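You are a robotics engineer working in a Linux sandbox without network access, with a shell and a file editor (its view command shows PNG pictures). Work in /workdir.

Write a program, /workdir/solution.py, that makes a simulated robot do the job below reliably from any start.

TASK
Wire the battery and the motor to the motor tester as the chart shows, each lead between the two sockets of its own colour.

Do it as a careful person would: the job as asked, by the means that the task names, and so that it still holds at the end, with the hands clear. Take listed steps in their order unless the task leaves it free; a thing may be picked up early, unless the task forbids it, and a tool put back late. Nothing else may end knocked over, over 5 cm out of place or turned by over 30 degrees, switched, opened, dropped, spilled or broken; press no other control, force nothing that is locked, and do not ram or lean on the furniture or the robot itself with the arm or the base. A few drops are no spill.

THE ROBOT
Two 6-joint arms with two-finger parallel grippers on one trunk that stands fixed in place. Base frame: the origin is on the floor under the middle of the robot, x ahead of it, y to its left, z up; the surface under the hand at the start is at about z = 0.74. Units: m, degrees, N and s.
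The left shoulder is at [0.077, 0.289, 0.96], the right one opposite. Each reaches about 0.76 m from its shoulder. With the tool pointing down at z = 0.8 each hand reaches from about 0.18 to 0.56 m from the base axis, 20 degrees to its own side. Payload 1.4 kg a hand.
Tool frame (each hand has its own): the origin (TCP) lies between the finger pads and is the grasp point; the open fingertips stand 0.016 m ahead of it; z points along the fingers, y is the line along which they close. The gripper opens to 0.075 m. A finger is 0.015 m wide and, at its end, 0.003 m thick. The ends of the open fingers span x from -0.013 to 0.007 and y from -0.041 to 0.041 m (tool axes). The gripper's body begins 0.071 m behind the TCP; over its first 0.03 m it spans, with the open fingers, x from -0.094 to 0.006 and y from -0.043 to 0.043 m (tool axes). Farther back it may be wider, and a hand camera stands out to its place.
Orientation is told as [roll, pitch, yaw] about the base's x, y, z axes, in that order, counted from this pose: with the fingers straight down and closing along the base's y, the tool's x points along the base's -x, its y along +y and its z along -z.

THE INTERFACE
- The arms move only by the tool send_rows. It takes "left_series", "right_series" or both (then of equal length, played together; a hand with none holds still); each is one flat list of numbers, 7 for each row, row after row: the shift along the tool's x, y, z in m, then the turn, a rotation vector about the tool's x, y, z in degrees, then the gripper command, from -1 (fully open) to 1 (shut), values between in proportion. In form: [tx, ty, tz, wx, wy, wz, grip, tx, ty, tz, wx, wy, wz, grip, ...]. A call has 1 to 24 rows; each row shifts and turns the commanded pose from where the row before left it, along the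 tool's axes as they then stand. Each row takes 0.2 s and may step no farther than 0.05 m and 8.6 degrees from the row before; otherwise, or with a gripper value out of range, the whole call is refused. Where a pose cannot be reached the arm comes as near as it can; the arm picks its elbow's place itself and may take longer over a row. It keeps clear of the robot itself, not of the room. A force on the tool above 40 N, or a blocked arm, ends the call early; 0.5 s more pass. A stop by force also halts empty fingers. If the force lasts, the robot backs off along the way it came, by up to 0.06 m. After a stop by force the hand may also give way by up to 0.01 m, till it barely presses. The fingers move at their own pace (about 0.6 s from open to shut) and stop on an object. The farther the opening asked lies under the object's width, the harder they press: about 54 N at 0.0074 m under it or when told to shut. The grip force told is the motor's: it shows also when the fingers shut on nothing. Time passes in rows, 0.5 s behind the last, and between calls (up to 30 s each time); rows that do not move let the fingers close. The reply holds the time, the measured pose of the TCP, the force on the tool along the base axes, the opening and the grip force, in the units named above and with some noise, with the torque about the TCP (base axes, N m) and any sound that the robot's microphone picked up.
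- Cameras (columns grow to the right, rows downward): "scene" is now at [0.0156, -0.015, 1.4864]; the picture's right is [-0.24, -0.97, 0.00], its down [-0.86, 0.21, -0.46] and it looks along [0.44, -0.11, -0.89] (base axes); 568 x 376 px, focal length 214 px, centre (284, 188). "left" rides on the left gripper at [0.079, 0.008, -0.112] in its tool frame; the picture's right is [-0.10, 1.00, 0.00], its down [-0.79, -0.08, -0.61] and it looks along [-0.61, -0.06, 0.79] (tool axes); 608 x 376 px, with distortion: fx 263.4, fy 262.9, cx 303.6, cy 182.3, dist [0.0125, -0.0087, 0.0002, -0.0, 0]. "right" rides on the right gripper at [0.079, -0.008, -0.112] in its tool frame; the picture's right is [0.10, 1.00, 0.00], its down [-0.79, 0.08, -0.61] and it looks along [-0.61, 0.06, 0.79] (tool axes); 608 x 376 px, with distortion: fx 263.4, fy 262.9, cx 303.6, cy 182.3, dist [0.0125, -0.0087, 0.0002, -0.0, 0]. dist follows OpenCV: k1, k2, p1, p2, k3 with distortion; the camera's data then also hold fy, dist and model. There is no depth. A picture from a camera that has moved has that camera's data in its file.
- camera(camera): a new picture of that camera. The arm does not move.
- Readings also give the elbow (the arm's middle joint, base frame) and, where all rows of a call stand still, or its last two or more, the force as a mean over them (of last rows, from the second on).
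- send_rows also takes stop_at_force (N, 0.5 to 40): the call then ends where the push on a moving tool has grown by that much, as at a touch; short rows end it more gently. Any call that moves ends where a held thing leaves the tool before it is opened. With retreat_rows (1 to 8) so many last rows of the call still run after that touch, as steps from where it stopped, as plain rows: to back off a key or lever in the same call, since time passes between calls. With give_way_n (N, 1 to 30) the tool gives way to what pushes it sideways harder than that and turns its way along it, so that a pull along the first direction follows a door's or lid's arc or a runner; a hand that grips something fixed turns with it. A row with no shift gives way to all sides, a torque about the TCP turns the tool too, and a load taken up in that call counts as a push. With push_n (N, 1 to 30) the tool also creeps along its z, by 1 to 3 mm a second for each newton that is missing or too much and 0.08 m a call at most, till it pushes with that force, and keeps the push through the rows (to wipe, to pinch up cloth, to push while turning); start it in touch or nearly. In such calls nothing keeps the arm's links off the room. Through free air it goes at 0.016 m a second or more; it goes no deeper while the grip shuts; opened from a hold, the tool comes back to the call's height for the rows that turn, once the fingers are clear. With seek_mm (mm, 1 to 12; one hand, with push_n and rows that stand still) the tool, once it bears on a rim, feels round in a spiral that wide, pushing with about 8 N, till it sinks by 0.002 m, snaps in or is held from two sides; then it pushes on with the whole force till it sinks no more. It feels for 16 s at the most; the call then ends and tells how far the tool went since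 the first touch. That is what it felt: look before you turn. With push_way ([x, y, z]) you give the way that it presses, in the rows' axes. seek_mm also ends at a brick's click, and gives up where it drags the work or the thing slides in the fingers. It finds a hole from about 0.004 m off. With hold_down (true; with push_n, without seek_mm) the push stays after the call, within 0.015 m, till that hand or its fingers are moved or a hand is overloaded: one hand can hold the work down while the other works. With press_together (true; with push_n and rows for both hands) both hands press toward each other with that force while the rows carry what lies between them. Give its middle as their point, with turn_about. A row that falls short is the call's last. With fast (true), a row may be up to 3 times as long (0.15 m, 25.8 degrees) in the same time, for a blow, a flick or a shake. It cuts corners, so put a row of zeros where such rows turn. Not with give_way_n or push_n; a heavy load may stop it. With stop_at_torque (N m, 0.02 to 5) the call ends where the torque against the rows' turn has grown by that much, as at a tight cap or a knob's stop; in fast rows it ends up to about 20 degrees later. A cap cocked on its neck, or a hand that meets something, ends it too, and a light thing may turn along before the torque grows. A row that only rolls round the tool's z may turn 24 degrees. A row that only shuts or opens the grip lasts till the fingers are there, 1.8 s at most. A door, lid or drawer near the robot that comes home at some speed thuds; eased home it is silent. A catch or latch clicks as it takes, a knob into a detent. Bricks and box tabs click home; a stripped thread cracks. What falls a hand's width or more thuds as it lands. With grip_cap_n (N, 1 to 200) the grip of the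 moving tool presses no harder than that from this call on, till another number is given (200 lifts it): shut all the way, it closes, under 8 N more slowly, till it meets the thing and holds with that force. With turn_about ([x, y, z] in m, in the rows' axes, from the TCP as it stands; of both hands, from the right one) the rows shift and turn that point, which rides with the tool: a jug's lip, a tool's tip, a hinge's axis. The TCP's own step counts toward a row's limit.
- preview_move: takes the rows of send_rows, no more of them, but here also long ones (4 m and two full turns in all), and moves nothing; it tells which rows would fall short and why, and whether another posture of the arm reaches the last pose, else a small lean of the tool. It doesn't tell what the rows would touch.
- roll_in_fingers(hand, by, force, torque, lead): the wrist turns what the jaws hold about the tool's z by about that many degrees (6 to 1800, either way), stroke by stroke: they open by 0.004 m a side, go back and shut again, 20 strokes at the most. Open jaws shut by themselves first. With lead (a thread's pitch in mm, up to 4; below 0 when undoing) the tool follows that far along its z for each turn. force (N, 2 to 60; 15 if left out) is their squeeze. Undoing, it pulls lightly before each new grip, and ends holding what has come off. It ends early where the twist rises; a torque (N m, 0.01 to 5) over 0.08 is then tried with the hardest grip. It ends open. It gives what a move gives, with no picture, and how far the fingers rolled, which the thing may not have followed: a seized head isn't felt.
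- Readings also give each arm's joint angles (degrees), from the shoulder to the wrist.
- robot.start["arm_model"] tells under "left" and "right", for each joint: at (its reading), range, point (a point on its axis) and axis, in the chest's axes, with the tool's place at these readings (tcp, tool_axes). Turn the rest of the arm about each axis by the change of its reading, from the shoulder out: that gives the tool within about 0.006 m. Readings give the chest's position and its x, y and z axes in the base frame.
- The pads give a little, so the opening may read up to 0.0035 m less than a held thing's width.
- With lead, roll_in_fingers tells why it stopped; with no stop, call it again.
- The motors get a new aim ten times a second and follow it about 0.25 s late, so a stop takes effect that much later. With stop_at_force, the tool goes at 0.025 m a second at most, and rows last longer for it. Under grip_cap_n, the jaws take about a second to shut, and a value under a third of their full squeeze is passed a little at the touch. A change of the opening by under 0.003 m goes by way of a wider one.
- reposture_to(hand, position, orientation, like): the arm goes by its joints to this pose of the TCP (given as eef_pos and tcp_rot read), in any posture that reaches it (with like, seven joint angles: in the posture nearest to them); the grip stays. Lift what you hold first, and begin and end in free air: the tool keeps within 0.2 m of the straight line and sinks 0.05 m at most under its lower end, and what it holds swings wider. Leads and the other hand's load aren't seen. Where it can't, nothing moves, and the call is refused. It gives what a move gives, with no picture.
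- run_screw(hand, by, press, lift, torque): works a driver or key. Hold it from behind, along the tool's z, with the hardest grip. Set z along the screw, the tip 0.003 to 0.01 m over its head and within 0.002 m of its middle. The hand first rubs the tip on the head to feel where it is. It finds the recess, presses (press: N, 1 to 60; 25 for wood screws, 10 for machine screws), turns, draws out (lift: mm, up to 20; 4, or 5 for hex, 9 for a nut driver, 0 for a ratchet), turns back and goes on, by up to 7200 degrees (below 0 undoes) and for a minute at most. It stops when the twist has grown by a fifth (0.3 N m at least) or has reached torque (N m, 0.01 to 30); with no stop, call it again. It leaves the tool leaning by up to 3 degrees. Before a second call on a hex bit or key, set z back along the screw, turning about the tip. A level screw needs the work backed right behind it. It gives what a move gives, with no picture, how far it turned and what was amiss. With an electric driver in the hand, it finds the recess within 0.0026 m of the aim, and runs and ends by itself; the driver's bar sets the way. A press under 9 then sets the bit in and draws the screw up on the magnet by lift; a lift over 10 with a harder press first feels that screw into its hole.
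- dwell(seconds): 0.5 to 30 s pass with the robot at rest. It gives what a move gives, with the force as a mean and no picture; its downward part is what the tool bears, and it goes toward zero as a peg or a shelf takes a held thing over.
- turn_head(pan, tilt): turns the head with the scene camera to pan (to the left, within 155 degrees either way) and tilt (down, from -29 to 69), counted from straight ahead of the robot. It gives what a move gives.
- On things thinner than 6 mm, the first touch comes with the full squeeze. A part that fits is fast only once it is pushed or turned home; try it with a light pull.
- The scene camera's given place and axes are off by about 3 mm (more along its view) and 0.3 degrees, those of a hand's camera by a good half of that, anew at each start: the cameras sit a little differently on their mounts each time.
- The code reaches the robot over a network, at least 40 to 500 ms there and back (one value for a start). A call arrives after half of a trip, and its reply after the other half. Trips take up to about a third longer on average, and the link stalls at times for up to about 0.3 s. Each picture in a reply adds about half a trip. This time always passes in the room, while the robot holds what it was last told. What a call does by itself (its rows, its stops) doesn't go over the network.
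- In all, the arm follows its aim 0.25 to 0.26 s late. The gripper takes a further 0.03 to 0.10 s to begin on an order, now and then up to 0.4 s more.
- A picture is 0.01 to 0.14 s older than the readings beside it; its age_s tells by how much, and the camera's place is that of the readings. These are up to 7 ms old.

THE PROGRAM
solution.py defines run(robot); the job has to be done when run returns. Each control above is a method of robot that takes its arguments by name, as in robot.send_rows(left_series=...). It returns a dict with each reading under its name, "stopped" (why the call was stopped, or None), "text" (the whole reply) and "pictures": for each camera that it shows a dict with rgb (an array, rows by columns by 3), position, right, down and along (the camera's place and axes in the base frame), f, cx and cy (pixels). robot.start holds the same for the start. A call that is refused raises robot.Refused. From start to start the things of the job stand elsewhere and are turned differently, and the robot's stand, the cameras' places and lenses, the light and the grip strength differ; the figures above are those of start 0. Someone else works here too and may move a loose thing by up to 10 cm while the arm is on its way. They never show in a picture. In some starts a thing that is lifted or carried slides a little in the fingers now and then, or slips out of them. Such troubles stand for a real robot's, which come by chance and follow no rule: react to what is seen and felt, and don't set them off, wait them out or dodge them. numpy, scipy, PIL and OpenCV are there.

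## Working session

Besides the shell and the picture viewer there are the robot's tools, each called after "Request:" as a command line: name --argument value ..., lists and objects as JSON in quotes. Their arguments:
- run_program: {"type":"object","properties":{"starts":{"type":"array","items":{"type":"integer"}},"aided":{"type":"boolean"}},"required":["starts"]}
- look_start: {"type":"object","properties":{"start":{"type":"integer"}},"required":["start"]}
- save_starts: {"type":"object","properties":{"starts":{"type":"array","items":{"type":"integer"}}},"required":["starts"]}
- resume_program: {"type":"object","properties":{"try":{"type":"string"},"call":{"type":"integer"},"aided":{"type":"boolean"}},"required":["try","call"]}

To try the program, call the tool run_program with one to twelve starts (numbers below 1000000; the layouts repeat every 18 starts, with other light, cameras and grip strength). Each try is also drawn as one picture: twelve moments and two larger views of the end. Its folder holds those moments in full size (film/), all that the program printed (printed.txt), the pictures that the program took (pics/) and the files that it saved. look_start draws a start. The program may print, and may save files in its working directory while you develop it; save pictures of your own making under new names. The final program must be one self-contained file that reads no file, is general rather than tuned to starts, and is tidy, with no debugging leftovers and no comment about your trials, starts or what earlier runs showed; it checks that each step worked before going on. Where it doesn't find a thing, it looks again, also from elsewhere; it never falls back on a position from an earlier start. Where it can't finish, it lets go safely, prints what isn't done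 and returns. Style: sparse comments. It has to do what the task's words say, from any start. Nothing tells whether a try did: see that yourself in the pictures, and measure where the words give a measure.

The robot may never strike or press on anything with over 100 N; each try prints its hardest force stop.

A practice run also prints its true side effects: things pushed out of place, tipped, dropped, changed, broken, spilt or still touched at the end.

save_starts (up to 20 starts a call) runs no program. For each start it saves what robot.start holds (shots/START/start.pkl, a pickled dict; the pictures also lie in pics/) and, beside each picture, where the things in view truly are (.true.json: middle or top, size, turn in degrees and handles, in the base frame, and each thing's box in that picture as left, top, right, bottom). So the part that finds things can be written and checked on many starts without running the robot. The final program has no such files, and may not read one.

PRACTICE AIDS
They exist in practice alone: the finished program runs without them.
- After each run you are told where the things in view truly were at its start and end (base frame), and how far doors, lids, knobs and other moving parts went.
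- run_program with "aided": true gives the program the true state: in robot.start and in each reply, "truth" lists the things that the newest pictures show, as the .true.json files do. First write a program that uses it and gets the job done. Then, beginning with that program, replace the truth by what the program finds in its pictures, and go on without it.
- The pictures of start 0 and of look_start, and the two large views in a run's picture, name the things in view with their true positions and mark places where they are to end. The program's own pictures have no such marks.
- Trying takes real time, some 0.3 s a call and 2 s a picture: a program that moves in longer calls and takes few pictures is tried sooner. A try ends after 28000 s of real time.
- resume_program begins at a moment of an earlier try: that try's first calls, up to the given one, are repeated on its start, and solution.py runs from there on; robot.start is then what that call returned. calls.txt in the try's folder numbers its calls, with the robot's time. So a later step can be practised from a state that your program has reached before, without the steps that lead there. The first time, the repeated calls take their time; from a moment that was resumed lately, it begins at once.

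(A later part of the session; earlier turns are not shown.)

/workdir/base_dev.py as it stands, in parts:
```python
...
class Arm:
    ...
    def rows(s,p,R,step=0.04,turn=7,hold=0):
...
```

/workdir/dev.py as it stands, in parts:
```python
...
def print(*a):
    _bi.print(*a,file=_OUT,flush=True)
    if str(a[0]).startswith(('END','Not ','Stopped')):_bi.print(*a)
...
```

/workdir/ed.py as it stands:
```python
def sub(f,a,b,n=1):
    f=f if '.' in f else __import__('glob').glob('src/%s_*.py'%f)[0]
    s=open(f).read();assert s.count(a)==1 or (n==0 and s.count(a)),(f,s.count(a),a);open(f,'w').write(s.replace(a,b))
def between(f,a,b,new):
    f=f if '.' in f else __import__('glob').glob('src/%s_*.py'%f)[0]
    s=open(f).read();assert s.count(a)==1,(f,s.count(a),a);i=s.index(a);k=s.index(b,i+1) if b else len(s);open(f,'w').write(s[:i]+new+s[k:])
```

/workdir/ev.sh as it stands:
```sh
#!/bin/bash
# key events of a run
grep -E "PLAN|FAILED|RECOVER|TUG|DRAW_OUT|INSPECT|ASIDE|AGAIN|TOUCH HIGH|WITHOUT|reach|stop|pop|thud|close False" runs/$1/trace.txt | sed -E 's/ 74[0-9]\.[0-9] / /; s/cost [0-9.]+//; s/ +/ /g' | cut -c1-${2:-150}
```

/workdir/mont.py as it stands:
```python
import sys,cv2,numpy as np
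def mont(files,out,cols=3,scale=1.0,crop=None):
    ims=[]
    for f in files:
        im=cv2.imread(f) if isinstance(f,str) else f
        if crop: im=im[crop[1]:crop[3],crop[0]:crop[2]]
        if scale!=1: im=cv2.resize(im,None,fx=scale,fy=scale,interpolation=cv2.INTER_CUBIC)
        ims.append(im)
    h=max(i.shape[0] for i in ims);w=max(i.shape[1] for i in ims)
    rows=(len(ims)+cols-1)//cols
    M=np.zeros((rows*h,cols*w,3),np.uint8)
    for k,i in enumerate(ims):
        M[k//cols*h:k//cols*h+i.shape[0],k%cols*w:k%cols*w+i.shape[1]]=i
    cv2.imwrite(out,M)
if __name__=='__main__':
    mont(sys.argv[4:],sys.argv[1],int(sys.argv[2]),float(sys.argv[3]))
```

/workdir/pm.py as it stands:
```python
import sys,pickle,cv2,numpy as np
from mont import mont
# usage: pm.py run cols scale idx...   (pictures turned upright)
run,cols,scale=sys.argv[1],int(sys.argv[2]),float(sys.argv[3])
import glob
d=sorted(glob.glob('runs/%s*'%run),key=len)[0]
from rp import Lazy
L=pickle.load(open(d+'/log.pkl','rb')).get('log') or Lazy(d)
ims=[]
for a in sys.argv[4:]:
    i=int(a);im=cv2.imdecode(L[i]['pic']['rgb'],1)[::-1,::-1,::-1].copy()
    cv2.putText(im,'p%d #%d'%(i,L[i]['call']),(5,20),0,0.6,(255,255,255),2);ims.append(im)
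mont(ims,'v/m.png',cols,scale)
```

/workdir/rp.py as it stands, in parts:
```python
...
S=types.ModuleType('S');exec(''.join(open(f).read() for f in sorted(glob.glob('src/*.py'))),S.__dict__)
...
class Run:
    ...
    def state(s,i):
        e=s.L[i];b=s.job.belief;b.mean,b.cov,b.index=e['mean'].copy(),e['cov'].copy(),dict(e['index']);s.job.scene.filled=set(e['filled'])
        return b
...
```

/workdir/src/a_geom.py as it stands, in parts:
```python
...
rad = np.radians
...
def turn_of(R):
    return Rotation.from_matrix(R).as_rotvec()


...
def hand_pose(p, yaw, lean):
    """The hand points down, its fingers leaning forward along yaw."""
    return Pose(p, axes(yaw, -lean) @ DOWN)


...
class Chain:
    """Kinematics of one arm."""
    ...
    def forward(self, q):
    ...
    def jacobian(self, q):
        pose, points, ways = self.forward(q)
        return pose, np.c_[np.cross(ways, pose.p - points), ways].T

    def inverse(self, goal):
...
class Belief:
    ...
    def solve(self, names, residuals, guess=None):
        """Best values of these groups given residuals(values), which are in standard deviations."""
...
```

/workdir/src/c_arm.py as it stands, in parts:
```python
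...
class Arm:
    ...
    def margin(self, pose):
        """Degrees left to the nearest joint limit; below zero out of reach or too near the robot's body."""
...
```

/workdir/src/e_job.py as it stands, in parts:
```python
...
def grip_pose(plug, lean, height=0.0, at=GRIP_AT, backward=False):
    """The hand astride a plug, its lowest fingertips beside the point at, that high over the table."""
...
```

```bash
cd /workdir; for s in 24 33 21; do echo "== $s"; ./ev.sh 017_start$s 125 | grep -v "TOUCH HIGH [34]"; done
```

```text
== 24
#21 p8 t=30 PLAN left blue (479 27 y20 p0.5) lean 20 tester blu[485 29 746 y24 t90] blu[491 -18 746 y27 t90]
#53 p15 t=76 PLAN right blue (485 -18 y-17 p0.3) lean 20 motor blu[531 54 770 y0 t90] blu[493 -19 746 y-18 t90]
#82 p21 t=123 PLAN left orange (488 136 y29 p0.1) lean 20 tester ora[473 177 746 y28 t90] ora[496 135 746 y28 t90]
#111 p27 t=172 PLAN right orange (456 155 y53 p0.3) lean 26 motor ora[464 152 746 y52 t90] ora[531 -2 770 y0 t91]
 #125 p30 TOUCH HIGH 7.4
 #125 p30 PICK FAILED h 7.4 ora[464 152 746 y52 t90] ora[531 -2 770 y0 t91]
#128 p31 t=198 PLAN left black (432 262 y-35 p0.2) lean 20 battery bla[471 297 746 y-36 t90] bla[443 258 746 y-36 t90]
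 #161 p38 AGAIN ('battery', 'black') 10.1 1
#176 p40 t=274 PLAN left black (472 309 y34 p0.3) lean 20 tester bla[485 305 746 y33 t90] bla[531 220 770 y1 t90]
#237 p59 t=363 PLAN left red (391 55 y-5 p0.3) lean 20 tester red[413 65 746 y-25 t90] red[399 52 746 y-7 t90]
 #268 p65 AGAIN ('tester', 'red') 11.8 1
#282 p67 t=437 PLAN right orange (436 133 y67 p0.2) lean 20 motor ora[447 132 747 y62 t81] ora[531 -2 770 y-1 t91]
 #288 right ['stopped in row 16 (right hand): the force on the tool passed its limit at 45 N (the readings are from after the
 #289 p69 PICK FAILED h 0.6 ora[447 132 747 y59 t83] ora[531 -2 770 y0 t91]
 #291 right ['right hand out of reach, approached as far as the arm can: row 11 (row 11: joint 4 at its end (1 is at the shou
#293 p70 t=460 PLAN left red (378 69 y-125 p-0.3) lean 20 battery red[387 65 746 y234 t90] red[531 122 770 y0 t90]
 #294 right ['heard: pop, thud'] [-0.2, 0.9, -1.0]
 #320 p75 AGAIN ('battery', 'red') 12.7 2
#334 p77 t=535 INSPECT 7
#345 p82 t=547 PLAN right orange (422 113 y82 p-0.0) lean 20 tester ora[439 49 746 y34 t90] ora[431 109 746 y80 t90]
#374 p88 t=592 PLAN right orange (469 67 y26 p0.1) lean 20 motor ora[478 63 746 y24 t90] ora[531 -2 770 y0 t91]
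 #377 p89 PICK FAILED h 49.6 ora[478 63 746 y24 t90] ora[531 -2 770 y0 t91]
#377 p89 t=597 PLAN right yellow (479 -107 y36 p0.1) lean 20 motor yel[483 -111 746 y211 t87] yel[480 -135 748 y172 t95]
 #403 p94 AGAIN ('motor', 'yellow') 6.7 1
#418 p96 t=660 RECOVER yellow yel[531 -115 770 y180 t90] yel[521 -136 746 y140 t90]
#420 p97 t=664 RECOVER yellow yel[531 -115 770 y180 t90] yel[521 -136 746 y140 t90]
#422 p98 t=668 PLAN right orange (468 67 y25 p0.1) lean 20 motor ora[478 63 746 y24 t90] ora[531 -2 770 y0 t91]
 #425 p99 PICK FAILED h 44.5 ora[478 63 746 y24 t90] ora[531 -2 770 y0 t91]
#425 p99 t=673 RECOVER yellow yel[531 -115 770 y180 t90] yel[521 -136 746 y140 t90]
#429 p100 t=680 RECOVER yellow yel[531 -115 770 y180 t90] yel[521 -136 746 y140 t90]
#431 p101 t=684 RECOVER yellow yel[531 -115 770 y180 t90] yel[521 -136 746 y140 t90]
#434 p102 t=689 RECOVER orange ora[478 63 746 y24 t90] ora[531 -2 770 y0 t91]
#436 p103 t=692 RECOVER yellow yel[531 -115 770 y180 t90] yel[521 -136 746 y140 t90]
#438 p104 t=696 RECOVER orange ora[478 63 746 y24 t90] ora[531 -2 770 y0 t91]
#440 p105 t=699 INSPECT 2
#448 p109 DRAW_OUT ('tester', 'orange') ora[478 63 746 y24 t90] ora[531 -2 770 y0 t91]
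 #458 right ['heard: pop'] [2.2, 0.1, -0.4]
#481 p115 t=778 PLAN right orange (386 -57 y-74 p0.1) lean 8 None RELAY (445 -176 746.0 y-35 p0.0) ora[392 -59 746 y-75 t90] 
#502 p119 t=814 PLAN right orange (434 -128 y-55 p0.6) lean 20 motor ora[438 -132 747 y-49 t84] ora[531 -2 770 y0 t90]
#530 p125 t=858 RECOVER yellow yel[531 -115 770 y180 t91] yel[523 -137 746 y134 t90]
#532 p126 t=861 RECOVER yellow yel[531 -115 770 y180 t91] yel[523 -137 746 y134 t90]
#535 p127 t=867 RECOVER yellow yel[531 -115 770 y180 t91] yel[523 -137 746 y134 t90]
#538 p128 t=871 RECOVER yellow yel[531 -115 770 y180 t91] yel[523 -137 746 y134 t90]
#540 p129 t=875 RECOVER yellow yel[531 -115 770 y180 t91] yel[523 -137 746 y134 t90]
#542 p130 t=879 RECOVER yellow yel[531 -115 770 y180 t91] yel[523 -137 746 y134 t90]
#544 p131 t=883 RECOVER yellow yel[531 -115 770 y180 t91] yel[523 -137 746 y134 t90]
#546 p132 t=885 RECOVER yellow yel[531 -115 770 y180 t91] yel[523 -137 746 y134 t90]
#548 p133 t=889 RECOVER yellow yel[531 -115 770 y180 t91] yel[523 -137 746 y134 t90]
#551 p134 t=895 RECOVER yellow yel[531 -115 770 y180 t91] yel[523 -137 746 y134 t90]
#553 p135 t=898 RECOVER yellow yel[531 -115 770 y180 t91] yel[523 -137 746 y134 t90]
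#556 p136 t=903 RECOVER yellow yel[531 -115 770 y180 t91] yel[523 -137 746 y134 t90]
#558 p137 t=907 RECOVER yellow yel[531 -115 770 y180 t91] yel[523 -137 746 y134 t90]
#561 p138 t=913 RECOVER yellow yel[531 -115 770 y180 t91] yel[523 -137 746 y134 t90]
#563 p139 t=917 RECOVER yellow yel[531 -115 770 y180 t91] yel[523 -137 746 y134 t90]
#566 p140 t=922 RECOVER yellow yel[531 -115 770 y180 t91] yel[523 -137 746 y134 t90]
#568 p141 t=925 RECOVER yellow yel[531 -115 770 y180 t91] yel[523 -137 746 y134 t90]
#571 p142 t=931 RECOVER yellow yel[531 -115 770 y180 t91] yel[523 -137 746 y134 t90]
#573 p143 t=934 RECOVER yellow yel[531 -115 770 y180 t91] yel[523 -137 746 y134 t90]
#576 p144 t=939 RECOVER yellow yel[531 -115 770 y180 t91] yel[523 -137 746 y134 t90]
#578 p145 t=943 RECOVER yellow yel[531 -115 770 y180 t91] yel[523 -137 746 y134 t90]
#580 p146 t=948 RECOVER yellow yel[531 -115 770 y180 t91] yel[523 -137 746 y134 t90]
#583 p147 t=952 RECOVER yellow yel[531 -115 770 y180 t91] yel[523 -137 746 y134 t90]
#586 p148 t=956 RECOVER yellow yel[531 -115 770 y180 t91] yel[523 -137 746 y134 t90]
#588 p149 t=960 RECOVER yellow yel[531 -115 770 y180 t91] yel[523 -137 746 y134 t90]
#590 p150 t=964 RECOVER yellow yel[531 -115 770 y180 t91] yel[523 -137 746 y134 t90]
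#592 p151 t=968 RECOVER yellow yel[531 -115 770 y180 t91] yel[523 -137 746 y134 t90]
#594 p152 t=971 RECOVER yellow yel[531 -115 770 y180 t91] yel[523 -137 746 y134 t90]
#596 p153 t=974 RECOVER yellow yel[531 -115 770 y180 t91] yel[523 -137 746 y134 t90]
#599 p154 t=980 RECOVER yellow yel[531 -115 770 y180 t91] yel[523 -137 746 y134 t90]
#601 p155 t=984 RECOVER yellow yel[531 -115 770 y180 t91] yel[523 -137 746 y134 t90]
#604 p156 t=989 RECOVER yellow yel[531 -115 770 y180 t91] yel[523 -137 746 y134 t90]
#606 p157 t=992 RECOVER yellow yel[531 -115 770 y180 t91] yel[523 -137 746 y134 t90]
#609 p158 t=998 RECOVER yellow yel[531 -115 770 y180 t91] yel[523 -137 746 y134 t90]
#611 p159 t=1002 RECOVER yellow yel[531 -115 770 y180 t91] yel[523 -137 746 y134 t90]
#614 p160 t=1006 RECOVER yellow yel[531 -115 770 y180 t91] yel[523 -137 746 y134 t90]
#616 p161 t=1010 RECOVER yellow yel[531 -115 770 y180 t91] yel[523 -137 746 y134 t90]
#619 p162 t=1016 RECOVER yellow yel[531 -115 770 y180 t91] yel[523 -137 746 y134 t90]
#621 p163 t=1019 RECOVER yellow yel[531 -115 770 y180 t91] yel[523 -137 746 y134 t90]
#624 p164 t=1024 RECOVER yellow yel[531 -115 770 y180 t91] yel[523 -137 746 y134 t90]
#626 p165 t=1028 RECOVER yellow yel[531 -115 770 y180 t91] yel[523 -137 746 y134 t90]
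#628 p166 t=1032 RECOVER yellow yel[531 -115 770 y180 t91] yel[523 -137 746 y134 t90]
#631 p167 t=1037 RECOVER yellow yel[531 -115 770 y180 t91] yel[523 -137 746 y134 t90]
#634 p168 t=1041 RECOVER yellow yel[531 -115 770 y180 t91] yel[523 -137 746 y134 t90]
#636 p169 t=1045 RECOVER yellow yel[531 -115 770 y180 t91] yel[523 -137 746 y134 t90]
#638 p170 t=1049 RECOVER yellow yel[531 -115 770 y180 t91] yel[523 -137 746 y134 t90]
#640 p171 t=1053 RECOVER yellow yel[531 -115 770 y180 t91] yel[523 -137 746 y134 t90]
#642 p172 t=1056 RECOVER yellow yel[531 -115 770 y180 t91] yel[523 -137 746 y134 t90]
#644 p173 t=1059 RECOVER yellow yel[531 -115 770 y180 t91] yel[523 -137 746 y134 t90]
#647 p174 t=1065 RECOVER yellow yel[531 -115 770 y180 t91] yel[523 -137 746 y134 t90]
#649 p175 t=1068 RECOVER yellow yel[531 -115 770 y180 t91] yel[523 -137 746 y134 t90]
#652 p176 t=1074 RECOVER yellow yel[531 -115 770 y180 t91] yel[523 -137 746 y134 t90]
#654 p177 t=1078 RECOVER yellow yel[531 -115 770 y180 t91] yel[523 -137 746 y134 t90]
#657 p178 t=1083 RECOVER yellow yel[531 -115 770 y180 t91] yel[523 -137 746 y134 t90]
#659 p179 t=1086 INSPECT 2
#666 p182 DRAW_OUT ('motor', 'yellow') yel[531 -115 770 y180 t91] yel[523 -137 746 y134 t90]
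 #676 right ['heard: pop'] [0.8, 0.7, -0.4]
#697 p187 t=1165 PLAN right yellow (299 1 y123 p0.1) lean 20 tester yel[531 -115 770 y180 t90] yel[305 -3 746 y-58 t90]
#724 p192 t=1213 INSPECT 10
== 33
#20 p8 t=29 PLAN right yellow (330 -41 y-17 p0.3) lean 20 tester yel[339 -40 746 y-17 t90] yel[324 -86 746 y-17 t90]
#56 p16 t=82 PLAN right yellow (325 -89 y-70 p0.2) lean 20 motor yel[481 26 770 y0 t91] yel[330 -90 746 y-71 t90]
#86 p22 t=131 PLAN left black (357 221 y31 p0.2) lean 20 tester bla[340 259 746 y31 t90] bla[363 219 746 y31 t90]
 #116 p29 AGAIN ('tester', 'black') 9.9 1
#130 p31 t=203 PLAN left black (335 251 y81 p0.3) lean 20 battery bla[347 249 746 y81 t90] bla[481 94 770 y0 t89]
#162 p38 t=251 PLAN left orange (410 176 y50 p0.2) lean 20 tester ora[415 190 746 y32 t88] ora[423 171 746 y49 t90]
#193 p45 t=300 RECOVER orange ora[479 23 748 y-70 t77] ora[481 -2 770 y-1 t90]
#195 p46 t=305 RECOVER orange ora[479 23 748 y-70 t77] ora[481 -2 770 y-1 t90]
#197 p47 t=309 INSPECT 2
#204 p50 DRAW_OUT ('tester', 'orange') ora[479 23 748 y-70 t77] ora[481 -2 770 y-1 t90]
 #214 right ['heard: pop'] [1.5, 1.0, 0.4]
 #217 right ['right hand out of reach, approached as far as the arm can: row 12 (row 12: joint 4 at its end (1 is at the shou
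#238 p56 t=384 RECOVER orange ora[461 178 748 y25 t70] ora[481 -2 770 y0 t90]
#241 p57 t=391 INSPECT 2
#248 p60 DRAW_OUT ('tester', 'orange') ora[461 178 748 y25 t70] ora[481 -2 770 y0 t90]
 #258 right ['heard: pop'] [-0.9, -2.0, 1.0]
#279 p65 t=470 PLAN right orange (340 -68 y-61 p-0.1) lean 20 motor ora[352 -74 746 y119 t90] ora[481 -2 770 y0 t90]
#309 p71 t=519 PLAN left red (418 79 y19 p0.2) lean 20 tester red[433 73 746 y18 t90] red[444 25 746 y15 t90]
 #340 p77 AGAIN ('tester', 'red') 9.1 1
#354 p79 t=592 PLAN left red (430 35 y-30 p0.2) lean 20 battery red[481 122 770 y0 t90] red[445 28 746 y-32 t90]
 #385 p85 AGAIN ('battery', 'red') 9.9 1
#399 p87 t=675 PLAN left blue (315 18 y-1 p0.4) lean 8 None RELAY (384 66 746.0 y0 p0.0) blu[332 56 746 y-5 t90] blu[328 14 7
#425 p92 t=712 PLAN left blue (377 62 y4 p0.1) lean 20 tester blu[390 70 746 y-17 t90] blu[392 55 746 y3 t90]
#454 p98 t=754 RECOVER blue blu[467 100 746 y3 t90] blu[481 54 770 y0 t89]
#456 p99 t=756 RECOVER blue blu[467 100 746 y3 t90] blu[481 54 770 y0 t89]
#458 p100 t=760 RECOVER blue blu[467 100 746 y3 t90] blu[481 54 770 y0 t89]
#460 p101 t=764 RECOVER blue blu[467 100 746 y3 t90] blu[481 54 770 y0 t89]
#462 p102 t=767 RECOVER blue blu[467 100 746 y3 t90] blu[481 54 770 y0 t89]
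#464 p103 t=769 RECOVER blue blu[467 100 746 y3 t90] blu[481 54 770 y0 t89]
#466 p104 t=773 RECOVER blue blu[467 100 746 y3 t90] blu[481 54 770 y0 t89]
#469 p105 t=778 RECOVER blue blu[467 100 746 y3 t90] blu[481 54 770 y0 t89]
#472 p106 t=783 RECOVER blue blu[467 100 746 y3 t90] blu[481 54 770 y0 t89]
#474 p107 t=785 RECOVER blue blu[467 100 746 y3 t90] blu[481 54 770 y0 t89]
#476 p108 t=789 RECOVER blue blu[467 100 746 y3 t90] blu[481 54 770 y0 t89]
#478 p109 t=793 RECOVER blue blu[467 100 746 y3 t90] blu[481 54 770 y0 t89]
#481 p110 t=798 INSPECT 2
#489 p113 DRAW_OUT ('tester', 'blue') blu[467 100 746 y3 t90] blu[481 54 770 y0 t89]
 #499 right ['heard: pop'] [-0.2, -0.6, -0.7]
#524 p120 t=880 RECOVER blue blu[467 93 746 y-4 t90] blu[481 54 770 y0 t90]
#526 p121 t=882 RECOVER blue blu[467 93 746 y-4 t90] blu[481 54 770 y0 t90]
#528 p122 t=886 INSPECT 2
#536 p125 DRAW_OUT ('tester', 'blue') blu[467 93 746 y-4 t90] blu[481 54 770 y0 t90]
 #546 right ['heard: pop'] [-3.7, -2.7, 0.0]
#567 p130 t=965 RECOVER blue blu[364 -14 746 y248 t90] blu[481 54 770 y0 t90]
#570 p131 t=970 RECOVER blue blu[364 -14 746 y248 t90] blu[481 54 770 y0 t90]
#572 p132 t=973 INSPECT 2
#579 p135 DRAW_OUT ('tester', 'blue') blu[364 -14 746 y248 t90] blu[481 54 770 y0 t90]
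 #589 right ['heard: pop'] [-3.4, -4.2, 0.7]
#612 p141 t=1053 RECOVER blue blu[381 169 746 y62 t90] blu[481 54 770 y0 t91]
#615 p142 t=1058 PLAN left blue (367 175 y63 p0.5) lean 20 motor blu[381 169 746 y62 t90] blu[481 54 770 y0 t91]
 #618 p143 PICK FAILED h 47.1 blu[381 169 746 y62 t90] blu[481 54 770 y0 t91]
#618 p143 t=1064 PLAN left blue (365 176 y63 p0.4) lean 20 motor blu[381 169 746 y62 t90] blu[481 54 770 y0 t91]
 #622 p144 PICK FAILED h 45.3 blu[381 169 746 y62 t90] blu[481 54 770 y0 t91]
#622 p144 t=1068 RECOVER blue blu[381 169 746 y62 t90] blu[481 54 770 y0 t91]
#625 p145 t=1071 INSPECT 2
#632 p148 DRAW_OUT ('tester', 'blue') blu[381 169 746 y62 t90] blu[481 54 770 y0 t91]
 #642 right ['heard: pop'] [-2.3, -3.5, 0.1]
#665 p154 t=1151 PLAN right blue (341 181 y76 p0.0) lean 20 motor blu[356 171 746 y74 t90] blu[481 54 770 y1 t90]
#701 p162 t=1208 INSPECT 10
== 21
#20 p8 t=34 PLAN right yellow (419 -126 y-34 p0.1) lean 20 tester yel[422 -121 746 y-34 t90] yel[396 -162 746 y-34 t90]
#49 p14 t=89 PLAN right yellow (395 -162 y-57 p0.0) lean 20 motor yel[480 -24 770 y0 t91] yel[396 -161 746 y-57 t90]
#78 p20 t=144 PLAN right orange (420 63 y4 p0.2) lean 20 tester ora[418 112 746 y4 t90] ora[422 64 746 y4 t90]
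#109 p27 t=199 PLAN right orange (412 97 y57 p0.2) lean 20 motor ora[415 100 746 y57 t90] ora[480 -52 770 y0 t91]
#137 p33 t=262 PLAN right red (356 -2 y30 p0.5) lean 20 tester red[344 37 746 y22 t90] red[360 1 747 y30 t88]
#169 p41 t=319 PLAN left red (398 182 y46 p0.2) lean 20 battery red[401 186 746 y46 t90] red[481 72 770 y0 t91]
#199 p47 t=375 PLAN left black (300 156 y-10 p0.3) lean -4 None RELAY (393 224 746.0 y0 p0.0) bla[311 205 746 y-10 t90] bla[3
#221 p51 t=416 PLAN left blue (439 -14 y-16 p-0.0) lean 20 tester blu[445 -10 746 y-16 t90] blu[432 -56 746 y-15 t90]
 #229 p53 TOUCH HIGH 7.1
 #229 p53 PICK FAILED h 7.1 blu[445 -10 746 y-16 t90] blu[432 -56 746 y-14 t91]
#232 p54 t=435 PLAN left black (383 213 y-30 p0.1) lean 20 battery bla[388 216 746 y-30 t90] bla[396 225 759 y2 t92]
 #235 p55 PICK FAILED h 46.0 bla[388 216 746 y-30 t90] bla[396 225 759 y2 t92]
#235 p55 t=441 PLAN left black (404 217 y3 p-0.6) lean 20 battery bla[388 216 746 y-30 t90] bla[396 225 759 y2 t92]
 #251 p59 PLUG_IN FAILED ('battery', 'black') bla[404 225 746 y17 t90] bla[424 168 779 y4 t91]
 #251 p59 ASIDE black
#262 p60 t=487 PLAN left blue (440 -12 y-16 p0.0) lean 20 tester blu[445 -10 746 y-16 t90] blu[432 -56 746 y-14 t90]
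 #270 p62 TOUCH HIGH 6.3
 #275 p63 TOUCH HIGH 8.8
 #275 p63 PICK FAILED h 8.8 blu[445 -10 746 y-16 t90] blu[432 -56 746 y-14 t90]
#275 p63 t=510 PLAN left black (387 153 y-5 p0.4) lean 20 tester bla[400 222 746 y7 t90] bla[393 154 746 y-5 t89]
 #301 p68 AGAIN ('tester', 'black') 9.1 1
#315 p70 t=587 PLAN left black (382 182 y65 p0.2) lean 20 battery bla[387 184 746 y66 t90] bla[481 44 770 y0 t90]
 #323 p72 close False h 0.7 w 14.2
 #326 p72 PICK FAILED h 15.9 bla[393 179 746 y63 t90] bla[481 44 770 y0 t90]
#329 p73 t=617 RECOVER black bla[393 179 746 y63 t90] bla[481 44 770 y0 t90]
#331 p74 t=621 RECOVER black bla[393 179 746 y63 t90] bla[481 44 770 y0 t90]
#333 p75 t=626 INSPECT 2
#339 p78 DRAW_OUT ('tester', 'black') bla[393 179 746 y63 t90] bla[481 44 770 y0 t90]
 #349 left ['heard: pop'] [-2.7, 2.0, 1.3]
#374 p84 t=717 PLAN left black (328 26 y-130 p-0.2) lean 20 battery bla[332 27 746 y-46 t90] bla[481 44 770 y0 t91]
 #379 p86 PICK FAILED h 19.7 bla[332 27 746 y-46 t90] bla[481 44 770 y0 t91]
#379 p86 t=729 PLAN left black (327 25 y-130 p0.4) lean 20 battery bla[332 27 746 y-46 t90] bla[481 44 770 y0 t91]
 #385 p88 PICK FAILED h 19.3 bla[332 27 746 y-46 t90] bla[481 44 770 y0 t91]
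#385 p88 t=738 RECOVER black bla[332 27 746 y-46 t90] bla[481 44 770 y0 t91]
#388 p89 t=743 INSPECT 2
#394 p92 DRAW_OUT ('tester', 'black') bla[332 27 746 y-46 t90] bla[481 44 770 y0 t91]
 #404 left ['heard: pop'] [-2.0, 0.9, -0.1]
#427 p98 t=832 RECOVER black bla[467 76 746 y-12 t90] bla[481 44 770 y0 t89]
#429 p99 t=835 INSPECT 2
#435 p102 DRAW_OUT ('tester', 'black') bla[467 76 746 y-12 t90] bla[481 44 770 y0 t89]
 #445 left ['heard: pop'] [0.4, 0.2, -0.1]
#467 p107 t=921 PLAN right black (253 143 y119 p-0.1) lean 20 None RELAY (363 31 746.0 y0 p0.0) bla[260 147 746 y119 t90] bla
#490 p111 t=967 PLAN left black (366 66 y31 p0.4) lean 20 battery bla[371 68 747 y32 t88] bla[481 44 770 y0 t90]
#523 p118 t=1028 RECOVER blue blu[445 -10 746 y-8 t90] blu[433 -56 746 y-9 t90]
#525 p119 TUG blue blu[445 -10 746 y-8 t90] blu[433 -56 746 y-9 t90]
#538 p121 t=1056 PLAN right blue (374 -33 y-14 p0.3) lean 20 motor blu[378 28 746 y-10 t90] blu[379 -31 746 y-14 t90]
#567 p127 t=1113 PLAN right blue (377 4 y71 p0.2) lean 20 tester blu[381 7 746 y71 t90] blu[481 -137 770 y0 t91]
#592 p132 t=1161 INSPECT 10
```

```bash
cd /workdir; sed -n '/^#282 p67 t=437/,/^ *#301/p' runs/017_start24/trace.txt | cut -c1-420 | head -20; python3 - <<'E'
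import pickle,numpy as np
D=pickle.load(open('/workdir/runs/017_start24/log.pkl','rb'))
for n,k,t in D['txt']:
    if 284<=n<=294:
        s=[x for x in k if 'series' in x][0];r=np.array(k[s]).reshape(-1,7);side=s[:-7]
        print(n,side,len(r),np.round(r[:,:3].sum(0)*1e3),np.round(r[:,3:6].sum(0)),r[-1,6].round(2),{a:b for a,b in k.items() if a!=s},[l for l in t.split('\n') if l.startswith((side+'_eef',side+'_tcp',side+'_force'))])
E
python3 pm.py 017_start24 2 1.0 67 68 69 70
```

```text
#282 p67 t=437 PLAN right orange (436 133 745.9 y67 p0.2) lean 20  motor  cost 0.2 ora[447 132 747 y62 t81] ora[531 -2 770 y-1 t91]
    #286 p68 scan right ora(436 137 y64 p10 q0.96 c0.02 v0.00)
    #286 p68 follow True (436 137 746.8 y64 p9.1)
      #288 right ['stopped in row 16 (right hand): the force on the tool passed its limit at 45 N (the readings are from after the stop); the commanded pose is now the measured one'] [-1.0, 2.0, 12.4]
    #289 p69 follow False (436 137 746.8 y64 p9.1)
    #289 p69 PICK FAILED h 0.6 ora[447 132 747 y59 t83] ora[531 -2 770 y0 t91]
      #290 right [] [7.0, 9.9, 28.1]
      #291 right ['right hand out of reach, approached as far as the arm can: row 11 (row 11: joint 4 at its end (1 is at the shoulder); short by 0.008 m and 3.0 degrees)'] [11.8, -0.5, -6.8]
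      #292 right [] [28.3, -1.9, -21.5]
    #293 p70 scan right red(378 69 y-125 q0.84 c0.05 v0.01) yel(478 -106 y38 q0.77 c0.11 v0.00) yel(479 -132 y-8 q0.77 c0.29 v0.00)
#293 p70 t=460 PLAN left red (378 69 745.8 y-125 p-0.3) lean 20  battery  cost 0.2 red[387 65 746 y234 t90] red[531 122 770 y0 t90]
      #294 right ['heard: pop, thud'] [-0.2, 0.9, -1.0]
    #297 p71 scan left red(377 69 y-125 q0.97 c0.00 v0.00)
    #297 p71 follow True (377 68 746.1 y-125 p1.7)
    #299 p72 follow True (378 68 746.1 y-125 p1.3)
    #303 p72 soft w 11.5
    #304 p72 close True h 0.8 w 10.7
    #305 p73 watch far q0.95 (8 -0 -14.4 y-1 p20.2) w 10.7 world (377 71 746.6 y-126 p0.2) red[386 65 746 y234 t90] red[531 122 770 y0 t90]
    #310 p74 watch far q0.78 (9 -0 -15.0 y-1 p19.6) w 10.7 world (473 251 766.8 y3 p-0.1) red[483 247 768 y0 t92] red[531 122 770 y0 t90]
    #312 p75 watch near q0.85 (9 -0 -15.5 y-1 p19.0) w 10.7 world (494 254 768.5 y4 p-0.9) red[505 248 770 y1 t93] red[531 122 770 y0 t90]
284 right 12 [-289.  288.  226.] [-19.  -7. -65.] 0.49 {} ['right_eef_pos: [0.4425, 0.1172, 0.8433]', 'right_tcp_rot: [1.4, -22.3, 64.1]', 'right_force: [0.0, 0.3, 0.5]']
285 right 5 [12.  0. 31.] [-0.  0. -0.] 0.49 {} ['right_eef_pos: [0.4372, 0.1144, 0.8061]', 'right_tcp_rot: [1.8, -21.1, 64.1]', 'right_force: [3.7, 4.5, -0.5]']
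287 right 24 [84. 21. 38.] [-4. 21.  4.] 0.49 {} ['right_eef_pos: [0.3883, 0.0644, 0.7598]', 'right_tcp_rot: [5.7, -2.3, 62.7]', 'right_force: [3.9, 3.7, 7.9]']
288 right 19 [54. 11. 50.] [-3. 16.  3.] 0.49 {} ['right_eef_pos: [0.3898, 0.0636, 0.7577]', 'right_tcp_rot: [3.5, -0.7, 62.6]', 'right_force: [-1.0, 2.0, 12.4]']
290 right 3 [51. 13. 18.] [-3. 13.  1.] 0.49 {} ['right_eef_pos: [0.3842, 0.0577, 0.7486]', 'right_tcp_rot: [3.7, 1.2, 62.9]', 'right_force: [7.0, 9.9, 28.1]']
291 right 12 [  40.   34. -153.] [ 4. -9. 65.] 0.49 {} ['right_eef_pos: [0.3633, 0.0459, 0.8619]', 'right_tcp_rot: [-7.5, -4.3, 7.5]', 'right_force: [11.8, -0.5, -6.8]']
292 right 2 [ 30.  11. -43.] [-8. -1. 10.] 0.49 {} ['right_eef_pos: [0.3711, 0.0566, 0.8993]', 'right_tcp_rot: [0.6, -13.9, -3.9]', 'right_force: [28.3, -1.9, -21.5]']
294 right 10 [  67. -383.  -91.] [-3.  3. -2.] 0.49 {} ['right_eef_pos: [0.2103, -0.3264, 1.0029]', 'right_tcp_rot: [3.7, 7.3, -2.9]', 'right_force: [-0.2, 0.9, -1.0]']
```

View /workdir/v/m.png

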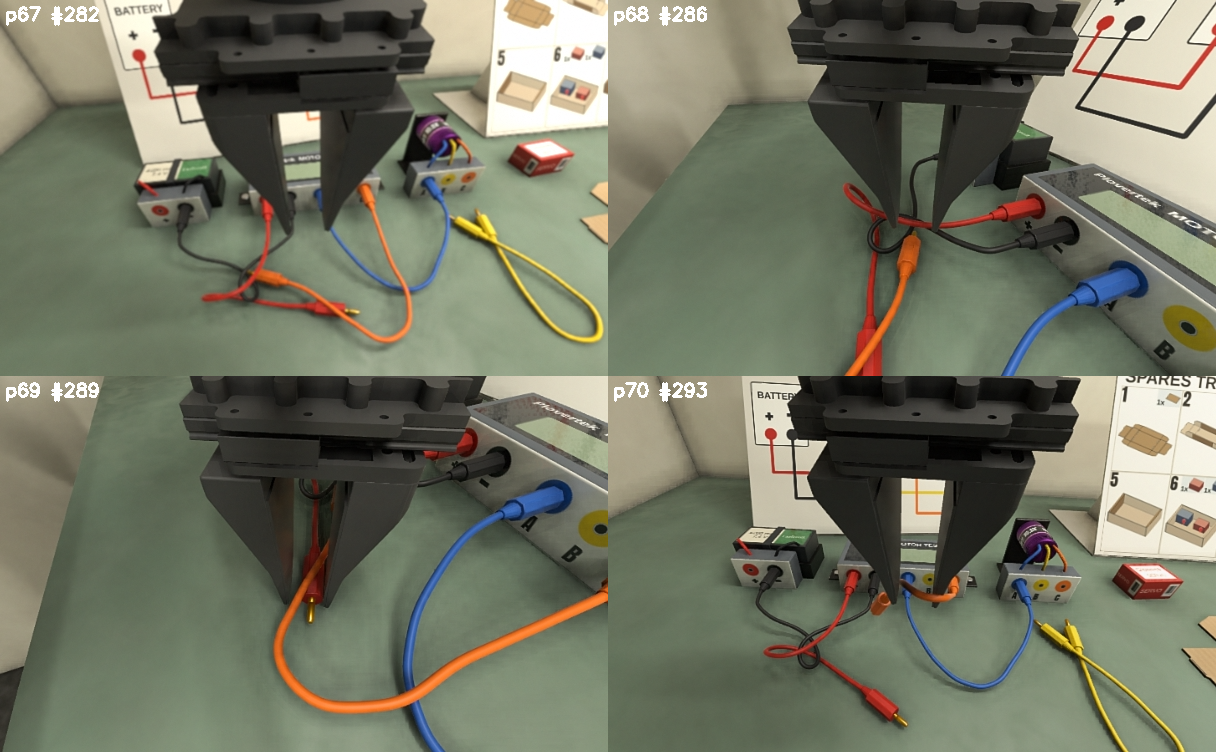

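```bash
cd /workdir; cat > t28.py <<'E'
from rp import *
R=Run('017_start24');b=R.state(69);arm=R.job.arms[1]
print(np.degrees(arm.chain.limits.T),np.degrees(arm.chain.home),np.degrees(R.L[68]['q']))
for lean in (20,26):
  for h in (0.045,0.018,0):
    for at in (-0.015,-0.019,-0.011):
        g=S.grip_pose(b['plug'],S.rad(lean),h,at);q,m=arm.chain.inverse(g);print(lean,h,at,np.round(np.degrees(q)),'%.4f'%m,'%.1f'%arm.margin(g))
E
python3 t28.py
```

```text
[[-148.  -88.   20.  -88.    2. -118.]
 [ 173.  118.  175.   88.  178.  118.]] [-25.52   5.12 101.45  73.31  90.5  -25.22] [ 46.6  69.1  36.3  54.8  82.1 -16.4]
20 0.045 -0.015 [ 49.  92.  20.  88.  87. -14.] 0.2508 -250.8
20 0.045 -0.019 [ 49.  91.  20.  88.  87. -15.] 0.2371 -237.1
20 0.045 -0.011 [ 49.  92.  20.  88.  87. -14.] 0.2642 -264.2
20 0.018 -0.015 [ 49.  91.  20.  88.  87. -14.] 0.2588 -258.8
20 0.018 -0.019 [ 49.  89.  20.  88.  87. -15.] 0.2458 -245.8
20 0.018 -0.011 [ 49.  92.  20.  88.  87. -14.] 0.2713 -271.3
20 0 -0.015 [ 49.  96.  20.  88.  87. -14.] 0.2577 -257.7
20 0 -0.019 [ 49.  95.  20.  88.  87. -15.] 0.2431 -243.1
20 0 -0.011 [ 49.  97.  20.  88.  87. -14.] 0.2700 -270.0
26 0.045 -0.015 [ 49.  80.  20.  67.  85. -15.] 0.0364 -36.4
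26 0.045 -0.019 [ 49.  75.  25.  62.  85. -15.] 0.0000 4.8
26 0.045 -0.011 [ 49.  87.  20.  74.  85. -14.] 0.0141 -14.1
26 0.018 -0.015 [ 49.  78.  25.  59.  85. -15.] 0.0000 4.7
26 0.018 -0.019 [ 49.  75.  32.  56.  85. -15.] 0.0000 11.2
26 0.018 -0.011 [ 49.  83.  20.  64.  85. -14.] 0.0376 -37.6
26 0 -0.015 [ 49.  78.  29.  55.  85. -15.] 0.0000 8.0
26 0 -0.019 [ 49.  76.  34.  53.  85. -15.] 0.0000 13.5
26 0 -0.011 [ 49.  83.  20.  60.  85. -14.] 0.0063 -6.3
```

```bash
cd /workdir; cat > e7.py <<'E'
from ed import *
between('a',"    def inverse(self, goal):","\n\nFit = ",'''    def inverse(self, goal):
        """The joint angles that come nearest to a pose, and how far short of it they stay."""
        q, scale, (low, high) = self.home, np.array([1, 1, 1, 0.2, 0.2, 0.2]), self.limits.T
        best = q, np.inf
        for _ in range(30):
            pose, J = self.jacobian(q)
            J = J * scale[:, None]
            miss = np.r_[goal.p - pose.p, turn_of(goal.R @ pose.R.T)] * scale
            best = min(best, (q, np.linalg.norm(miss)), key=lambda pair: pair[1])
            for _ in range(2):
                step = np.linalg.solve(J.T @ J + (1e-5 + 0.05 * miss @ miss) * np.eye(6), J.T @ miss)
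                J[:, (q <= low) & (step < 0) | (q >= high) & (step > 0)] = 0
            if abs(step).max() < 5e-5:
                break
            q = np.clip(q + step * min(1, 0.4 / abs(step).max()), low, high)
        return best
''')
E
python3 e7.py; python3 t28.py | head -8; cat > t29.py <<'E'
from rp import *
import types,time
from scipy.optimize import least_squares
O=types.ModuleType('O');exec(''.join(open(f).read() for f in sorted(glob.glob('old/src5/*.py'))),O.__dict__)
R=Run('017_start24');rng=np.random.default_rng(0)
for side in ('left','right'):
    cn,co=S.Chain(R.robot.start,side),O.Chain(R.robot.start,side);rows=[];tn=to=0
    for k in range(700):
        g=S.hand_pose([rng.uniform(0.22,0.56),rng.uniform(-0.35,0.35),rng.uniform(0.75,1.05)],rng.uniform(-2.6,2.6),rng.uniform(-0.15,0.6))
        t=time.time();qn,mn=cn.inverse(g);tn+=time.time()-t;t=time.time();qo,mo=co.inverse(g);to+=time.time()-t
        def res(q):
            p=cn.forward(q)[0];return np.r_[g.p-p.p,0.2*S.turn_of(g.R@p.R.T)]
        ml=np.linalg.norm(least_squares(res,np.clip(qn,cn.limits[:,0]+1e-6,cn.limits[:,1]-1e-6),bounds=cn.limits.T).fun) if mn>5e-4 else 0
        rows.append((mn,mo,abs(qn-qo).max(),ml))
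    r=np.array(rows);ok=r[:,1]<5e-4
    print(side,'old ok',ok.sum(),'new ok',(r[:,0]<5e-4).sum(),'old ok, new not',(ok&(r[:,0]>5e-4)).sum(),'max dq',r[ok,2].max(),'max miss ok',r[ok,0].max(),'new excess over optimum',np.percentile((r[:,0]-r[:,3])[~ok],[50,90,99,100]),'old excess',np.percentile((r[:,1]-r[:,3])[~ok],[50,90,99,100]),'t',tn,to)
E
python3 t29.py
```

```text
[[-148.  -88.   20.  -88.    2. -118.]
 [ 173.  118.  175.   88.  178.  118.]] [-25.52   5.12 101.45  73.31  90.5  -25.22] [ 46.6  69.1  36.3  54.8  82.1 -16.4]
20 0.045 -0.015 [ 49.  78.  20.  67.  87. -14.] 0.0172 -17.2
20 0.045 -0.019 [ 49.  78.  20.  67.  87. -14.] 0.0149 -14.9
20 0.045 -0.011 [ 49.  78.  20.  66.  87. -14.] 0.0196 -19.6
20 0.018 -0.015 [ 49.  81.  20.  64.  87. -14.] 0.0149 -14.9
20 0.018 -0.019 [ 49.  81.  20.  65.  87. -15.] 0.0125 -12.5
20 0.018 -0.011 [ 49.  81.  20.  64.  87. -14.] 0.0173 -17.3
left old ok 262 new ok 262 old ok, new not 0 max dq 0.0004064896246924743 max miss ok 1.565377574616944e-05 new excess over optimum [0.     0.0065 0.0274 0.0356] old excess [0.1837 0.3946 0.4831 0.5093] t 1.3306565284729004 2.4236104488372803
right old ok 273 new ok 275 old ok, new not 0 max dq 0.00030174277898931123 max miss ok 2.4510240316654493e-05 new excess over optimum [0.     0.0025 0.0187 0.0327] old excess [0.1653 0.3922 0.4778 0.5184] t 1.4695284366607666 2.3053689002990723
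```

```bash
cd /workdir; cat > t30.py <<'E'
import glob,re,pickle,numpy as np
for d in sorted(glob.glob('runs/01[5-7]_start*')):
    T=open(d+'/trace.txt').read()
    st=pickle.load(open(d+'/log.pkl','rb'))['start']
    P={}
    for i in range(0,9):
        for t in pickle.load(open(d+'/log/%04d.pkl'%i,'rb'))['truth'] or []:
            if 'plug' in t['name'] and i<=6:
                L=P.setdefault(t['name'][:3],[]);c=np.array(t['centre'][:2])*1e3
                if len(L)<2 and all(np.linalg.norm(c-x)>3 for x in L):L.append(c)
    seen=set();out=[];order=[]
    for m in re.finditer(r'PLAN \w+ (\w+) .*cost [\d.]+ (.*)',T):
        c=m[1][:3]
        if c in seen:continue
        seen.add(c);order.append(c)
        now=[np.array(x[:2],float) for x in re.findall(r'\[(-?\d+) (-?\d+) (\d+)',m[2])]
        if c in P and now:
            dd=[min(np.linalg.norm(n-p) for p in P[c]) for n in now]
            if max(dd)>35:out.append((c,np.round(dd)))
    if out:print(d[5:],order,out)
E
python3 t30.py
```

```text
015_start13 ['blu', 'ora', 'red', 'bla', 'yel'] [('bla', array([228., 171.]))]
015_start3 ['blu', 'yel', 'ora', 'red', 'bla'] [('red', array([ 9., 64.]))]
015_start8 ['blu', 'yel', 'ora', 'bla', 'red'] [('red', array([29., 39.]))]
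016_start13 ['blu', 'ora', 'bla', 'yel', 'red'] [('bla', array([195., 177.]))]
016_start6 ['blu', 'ora', 'bla', 'red', 'yel'] [('yel', array([87., 76.]))]
017_start31 ['blu', 'ora', 'bla', 'yel', 'red'] [('bla', array([195., 177.]))]
```

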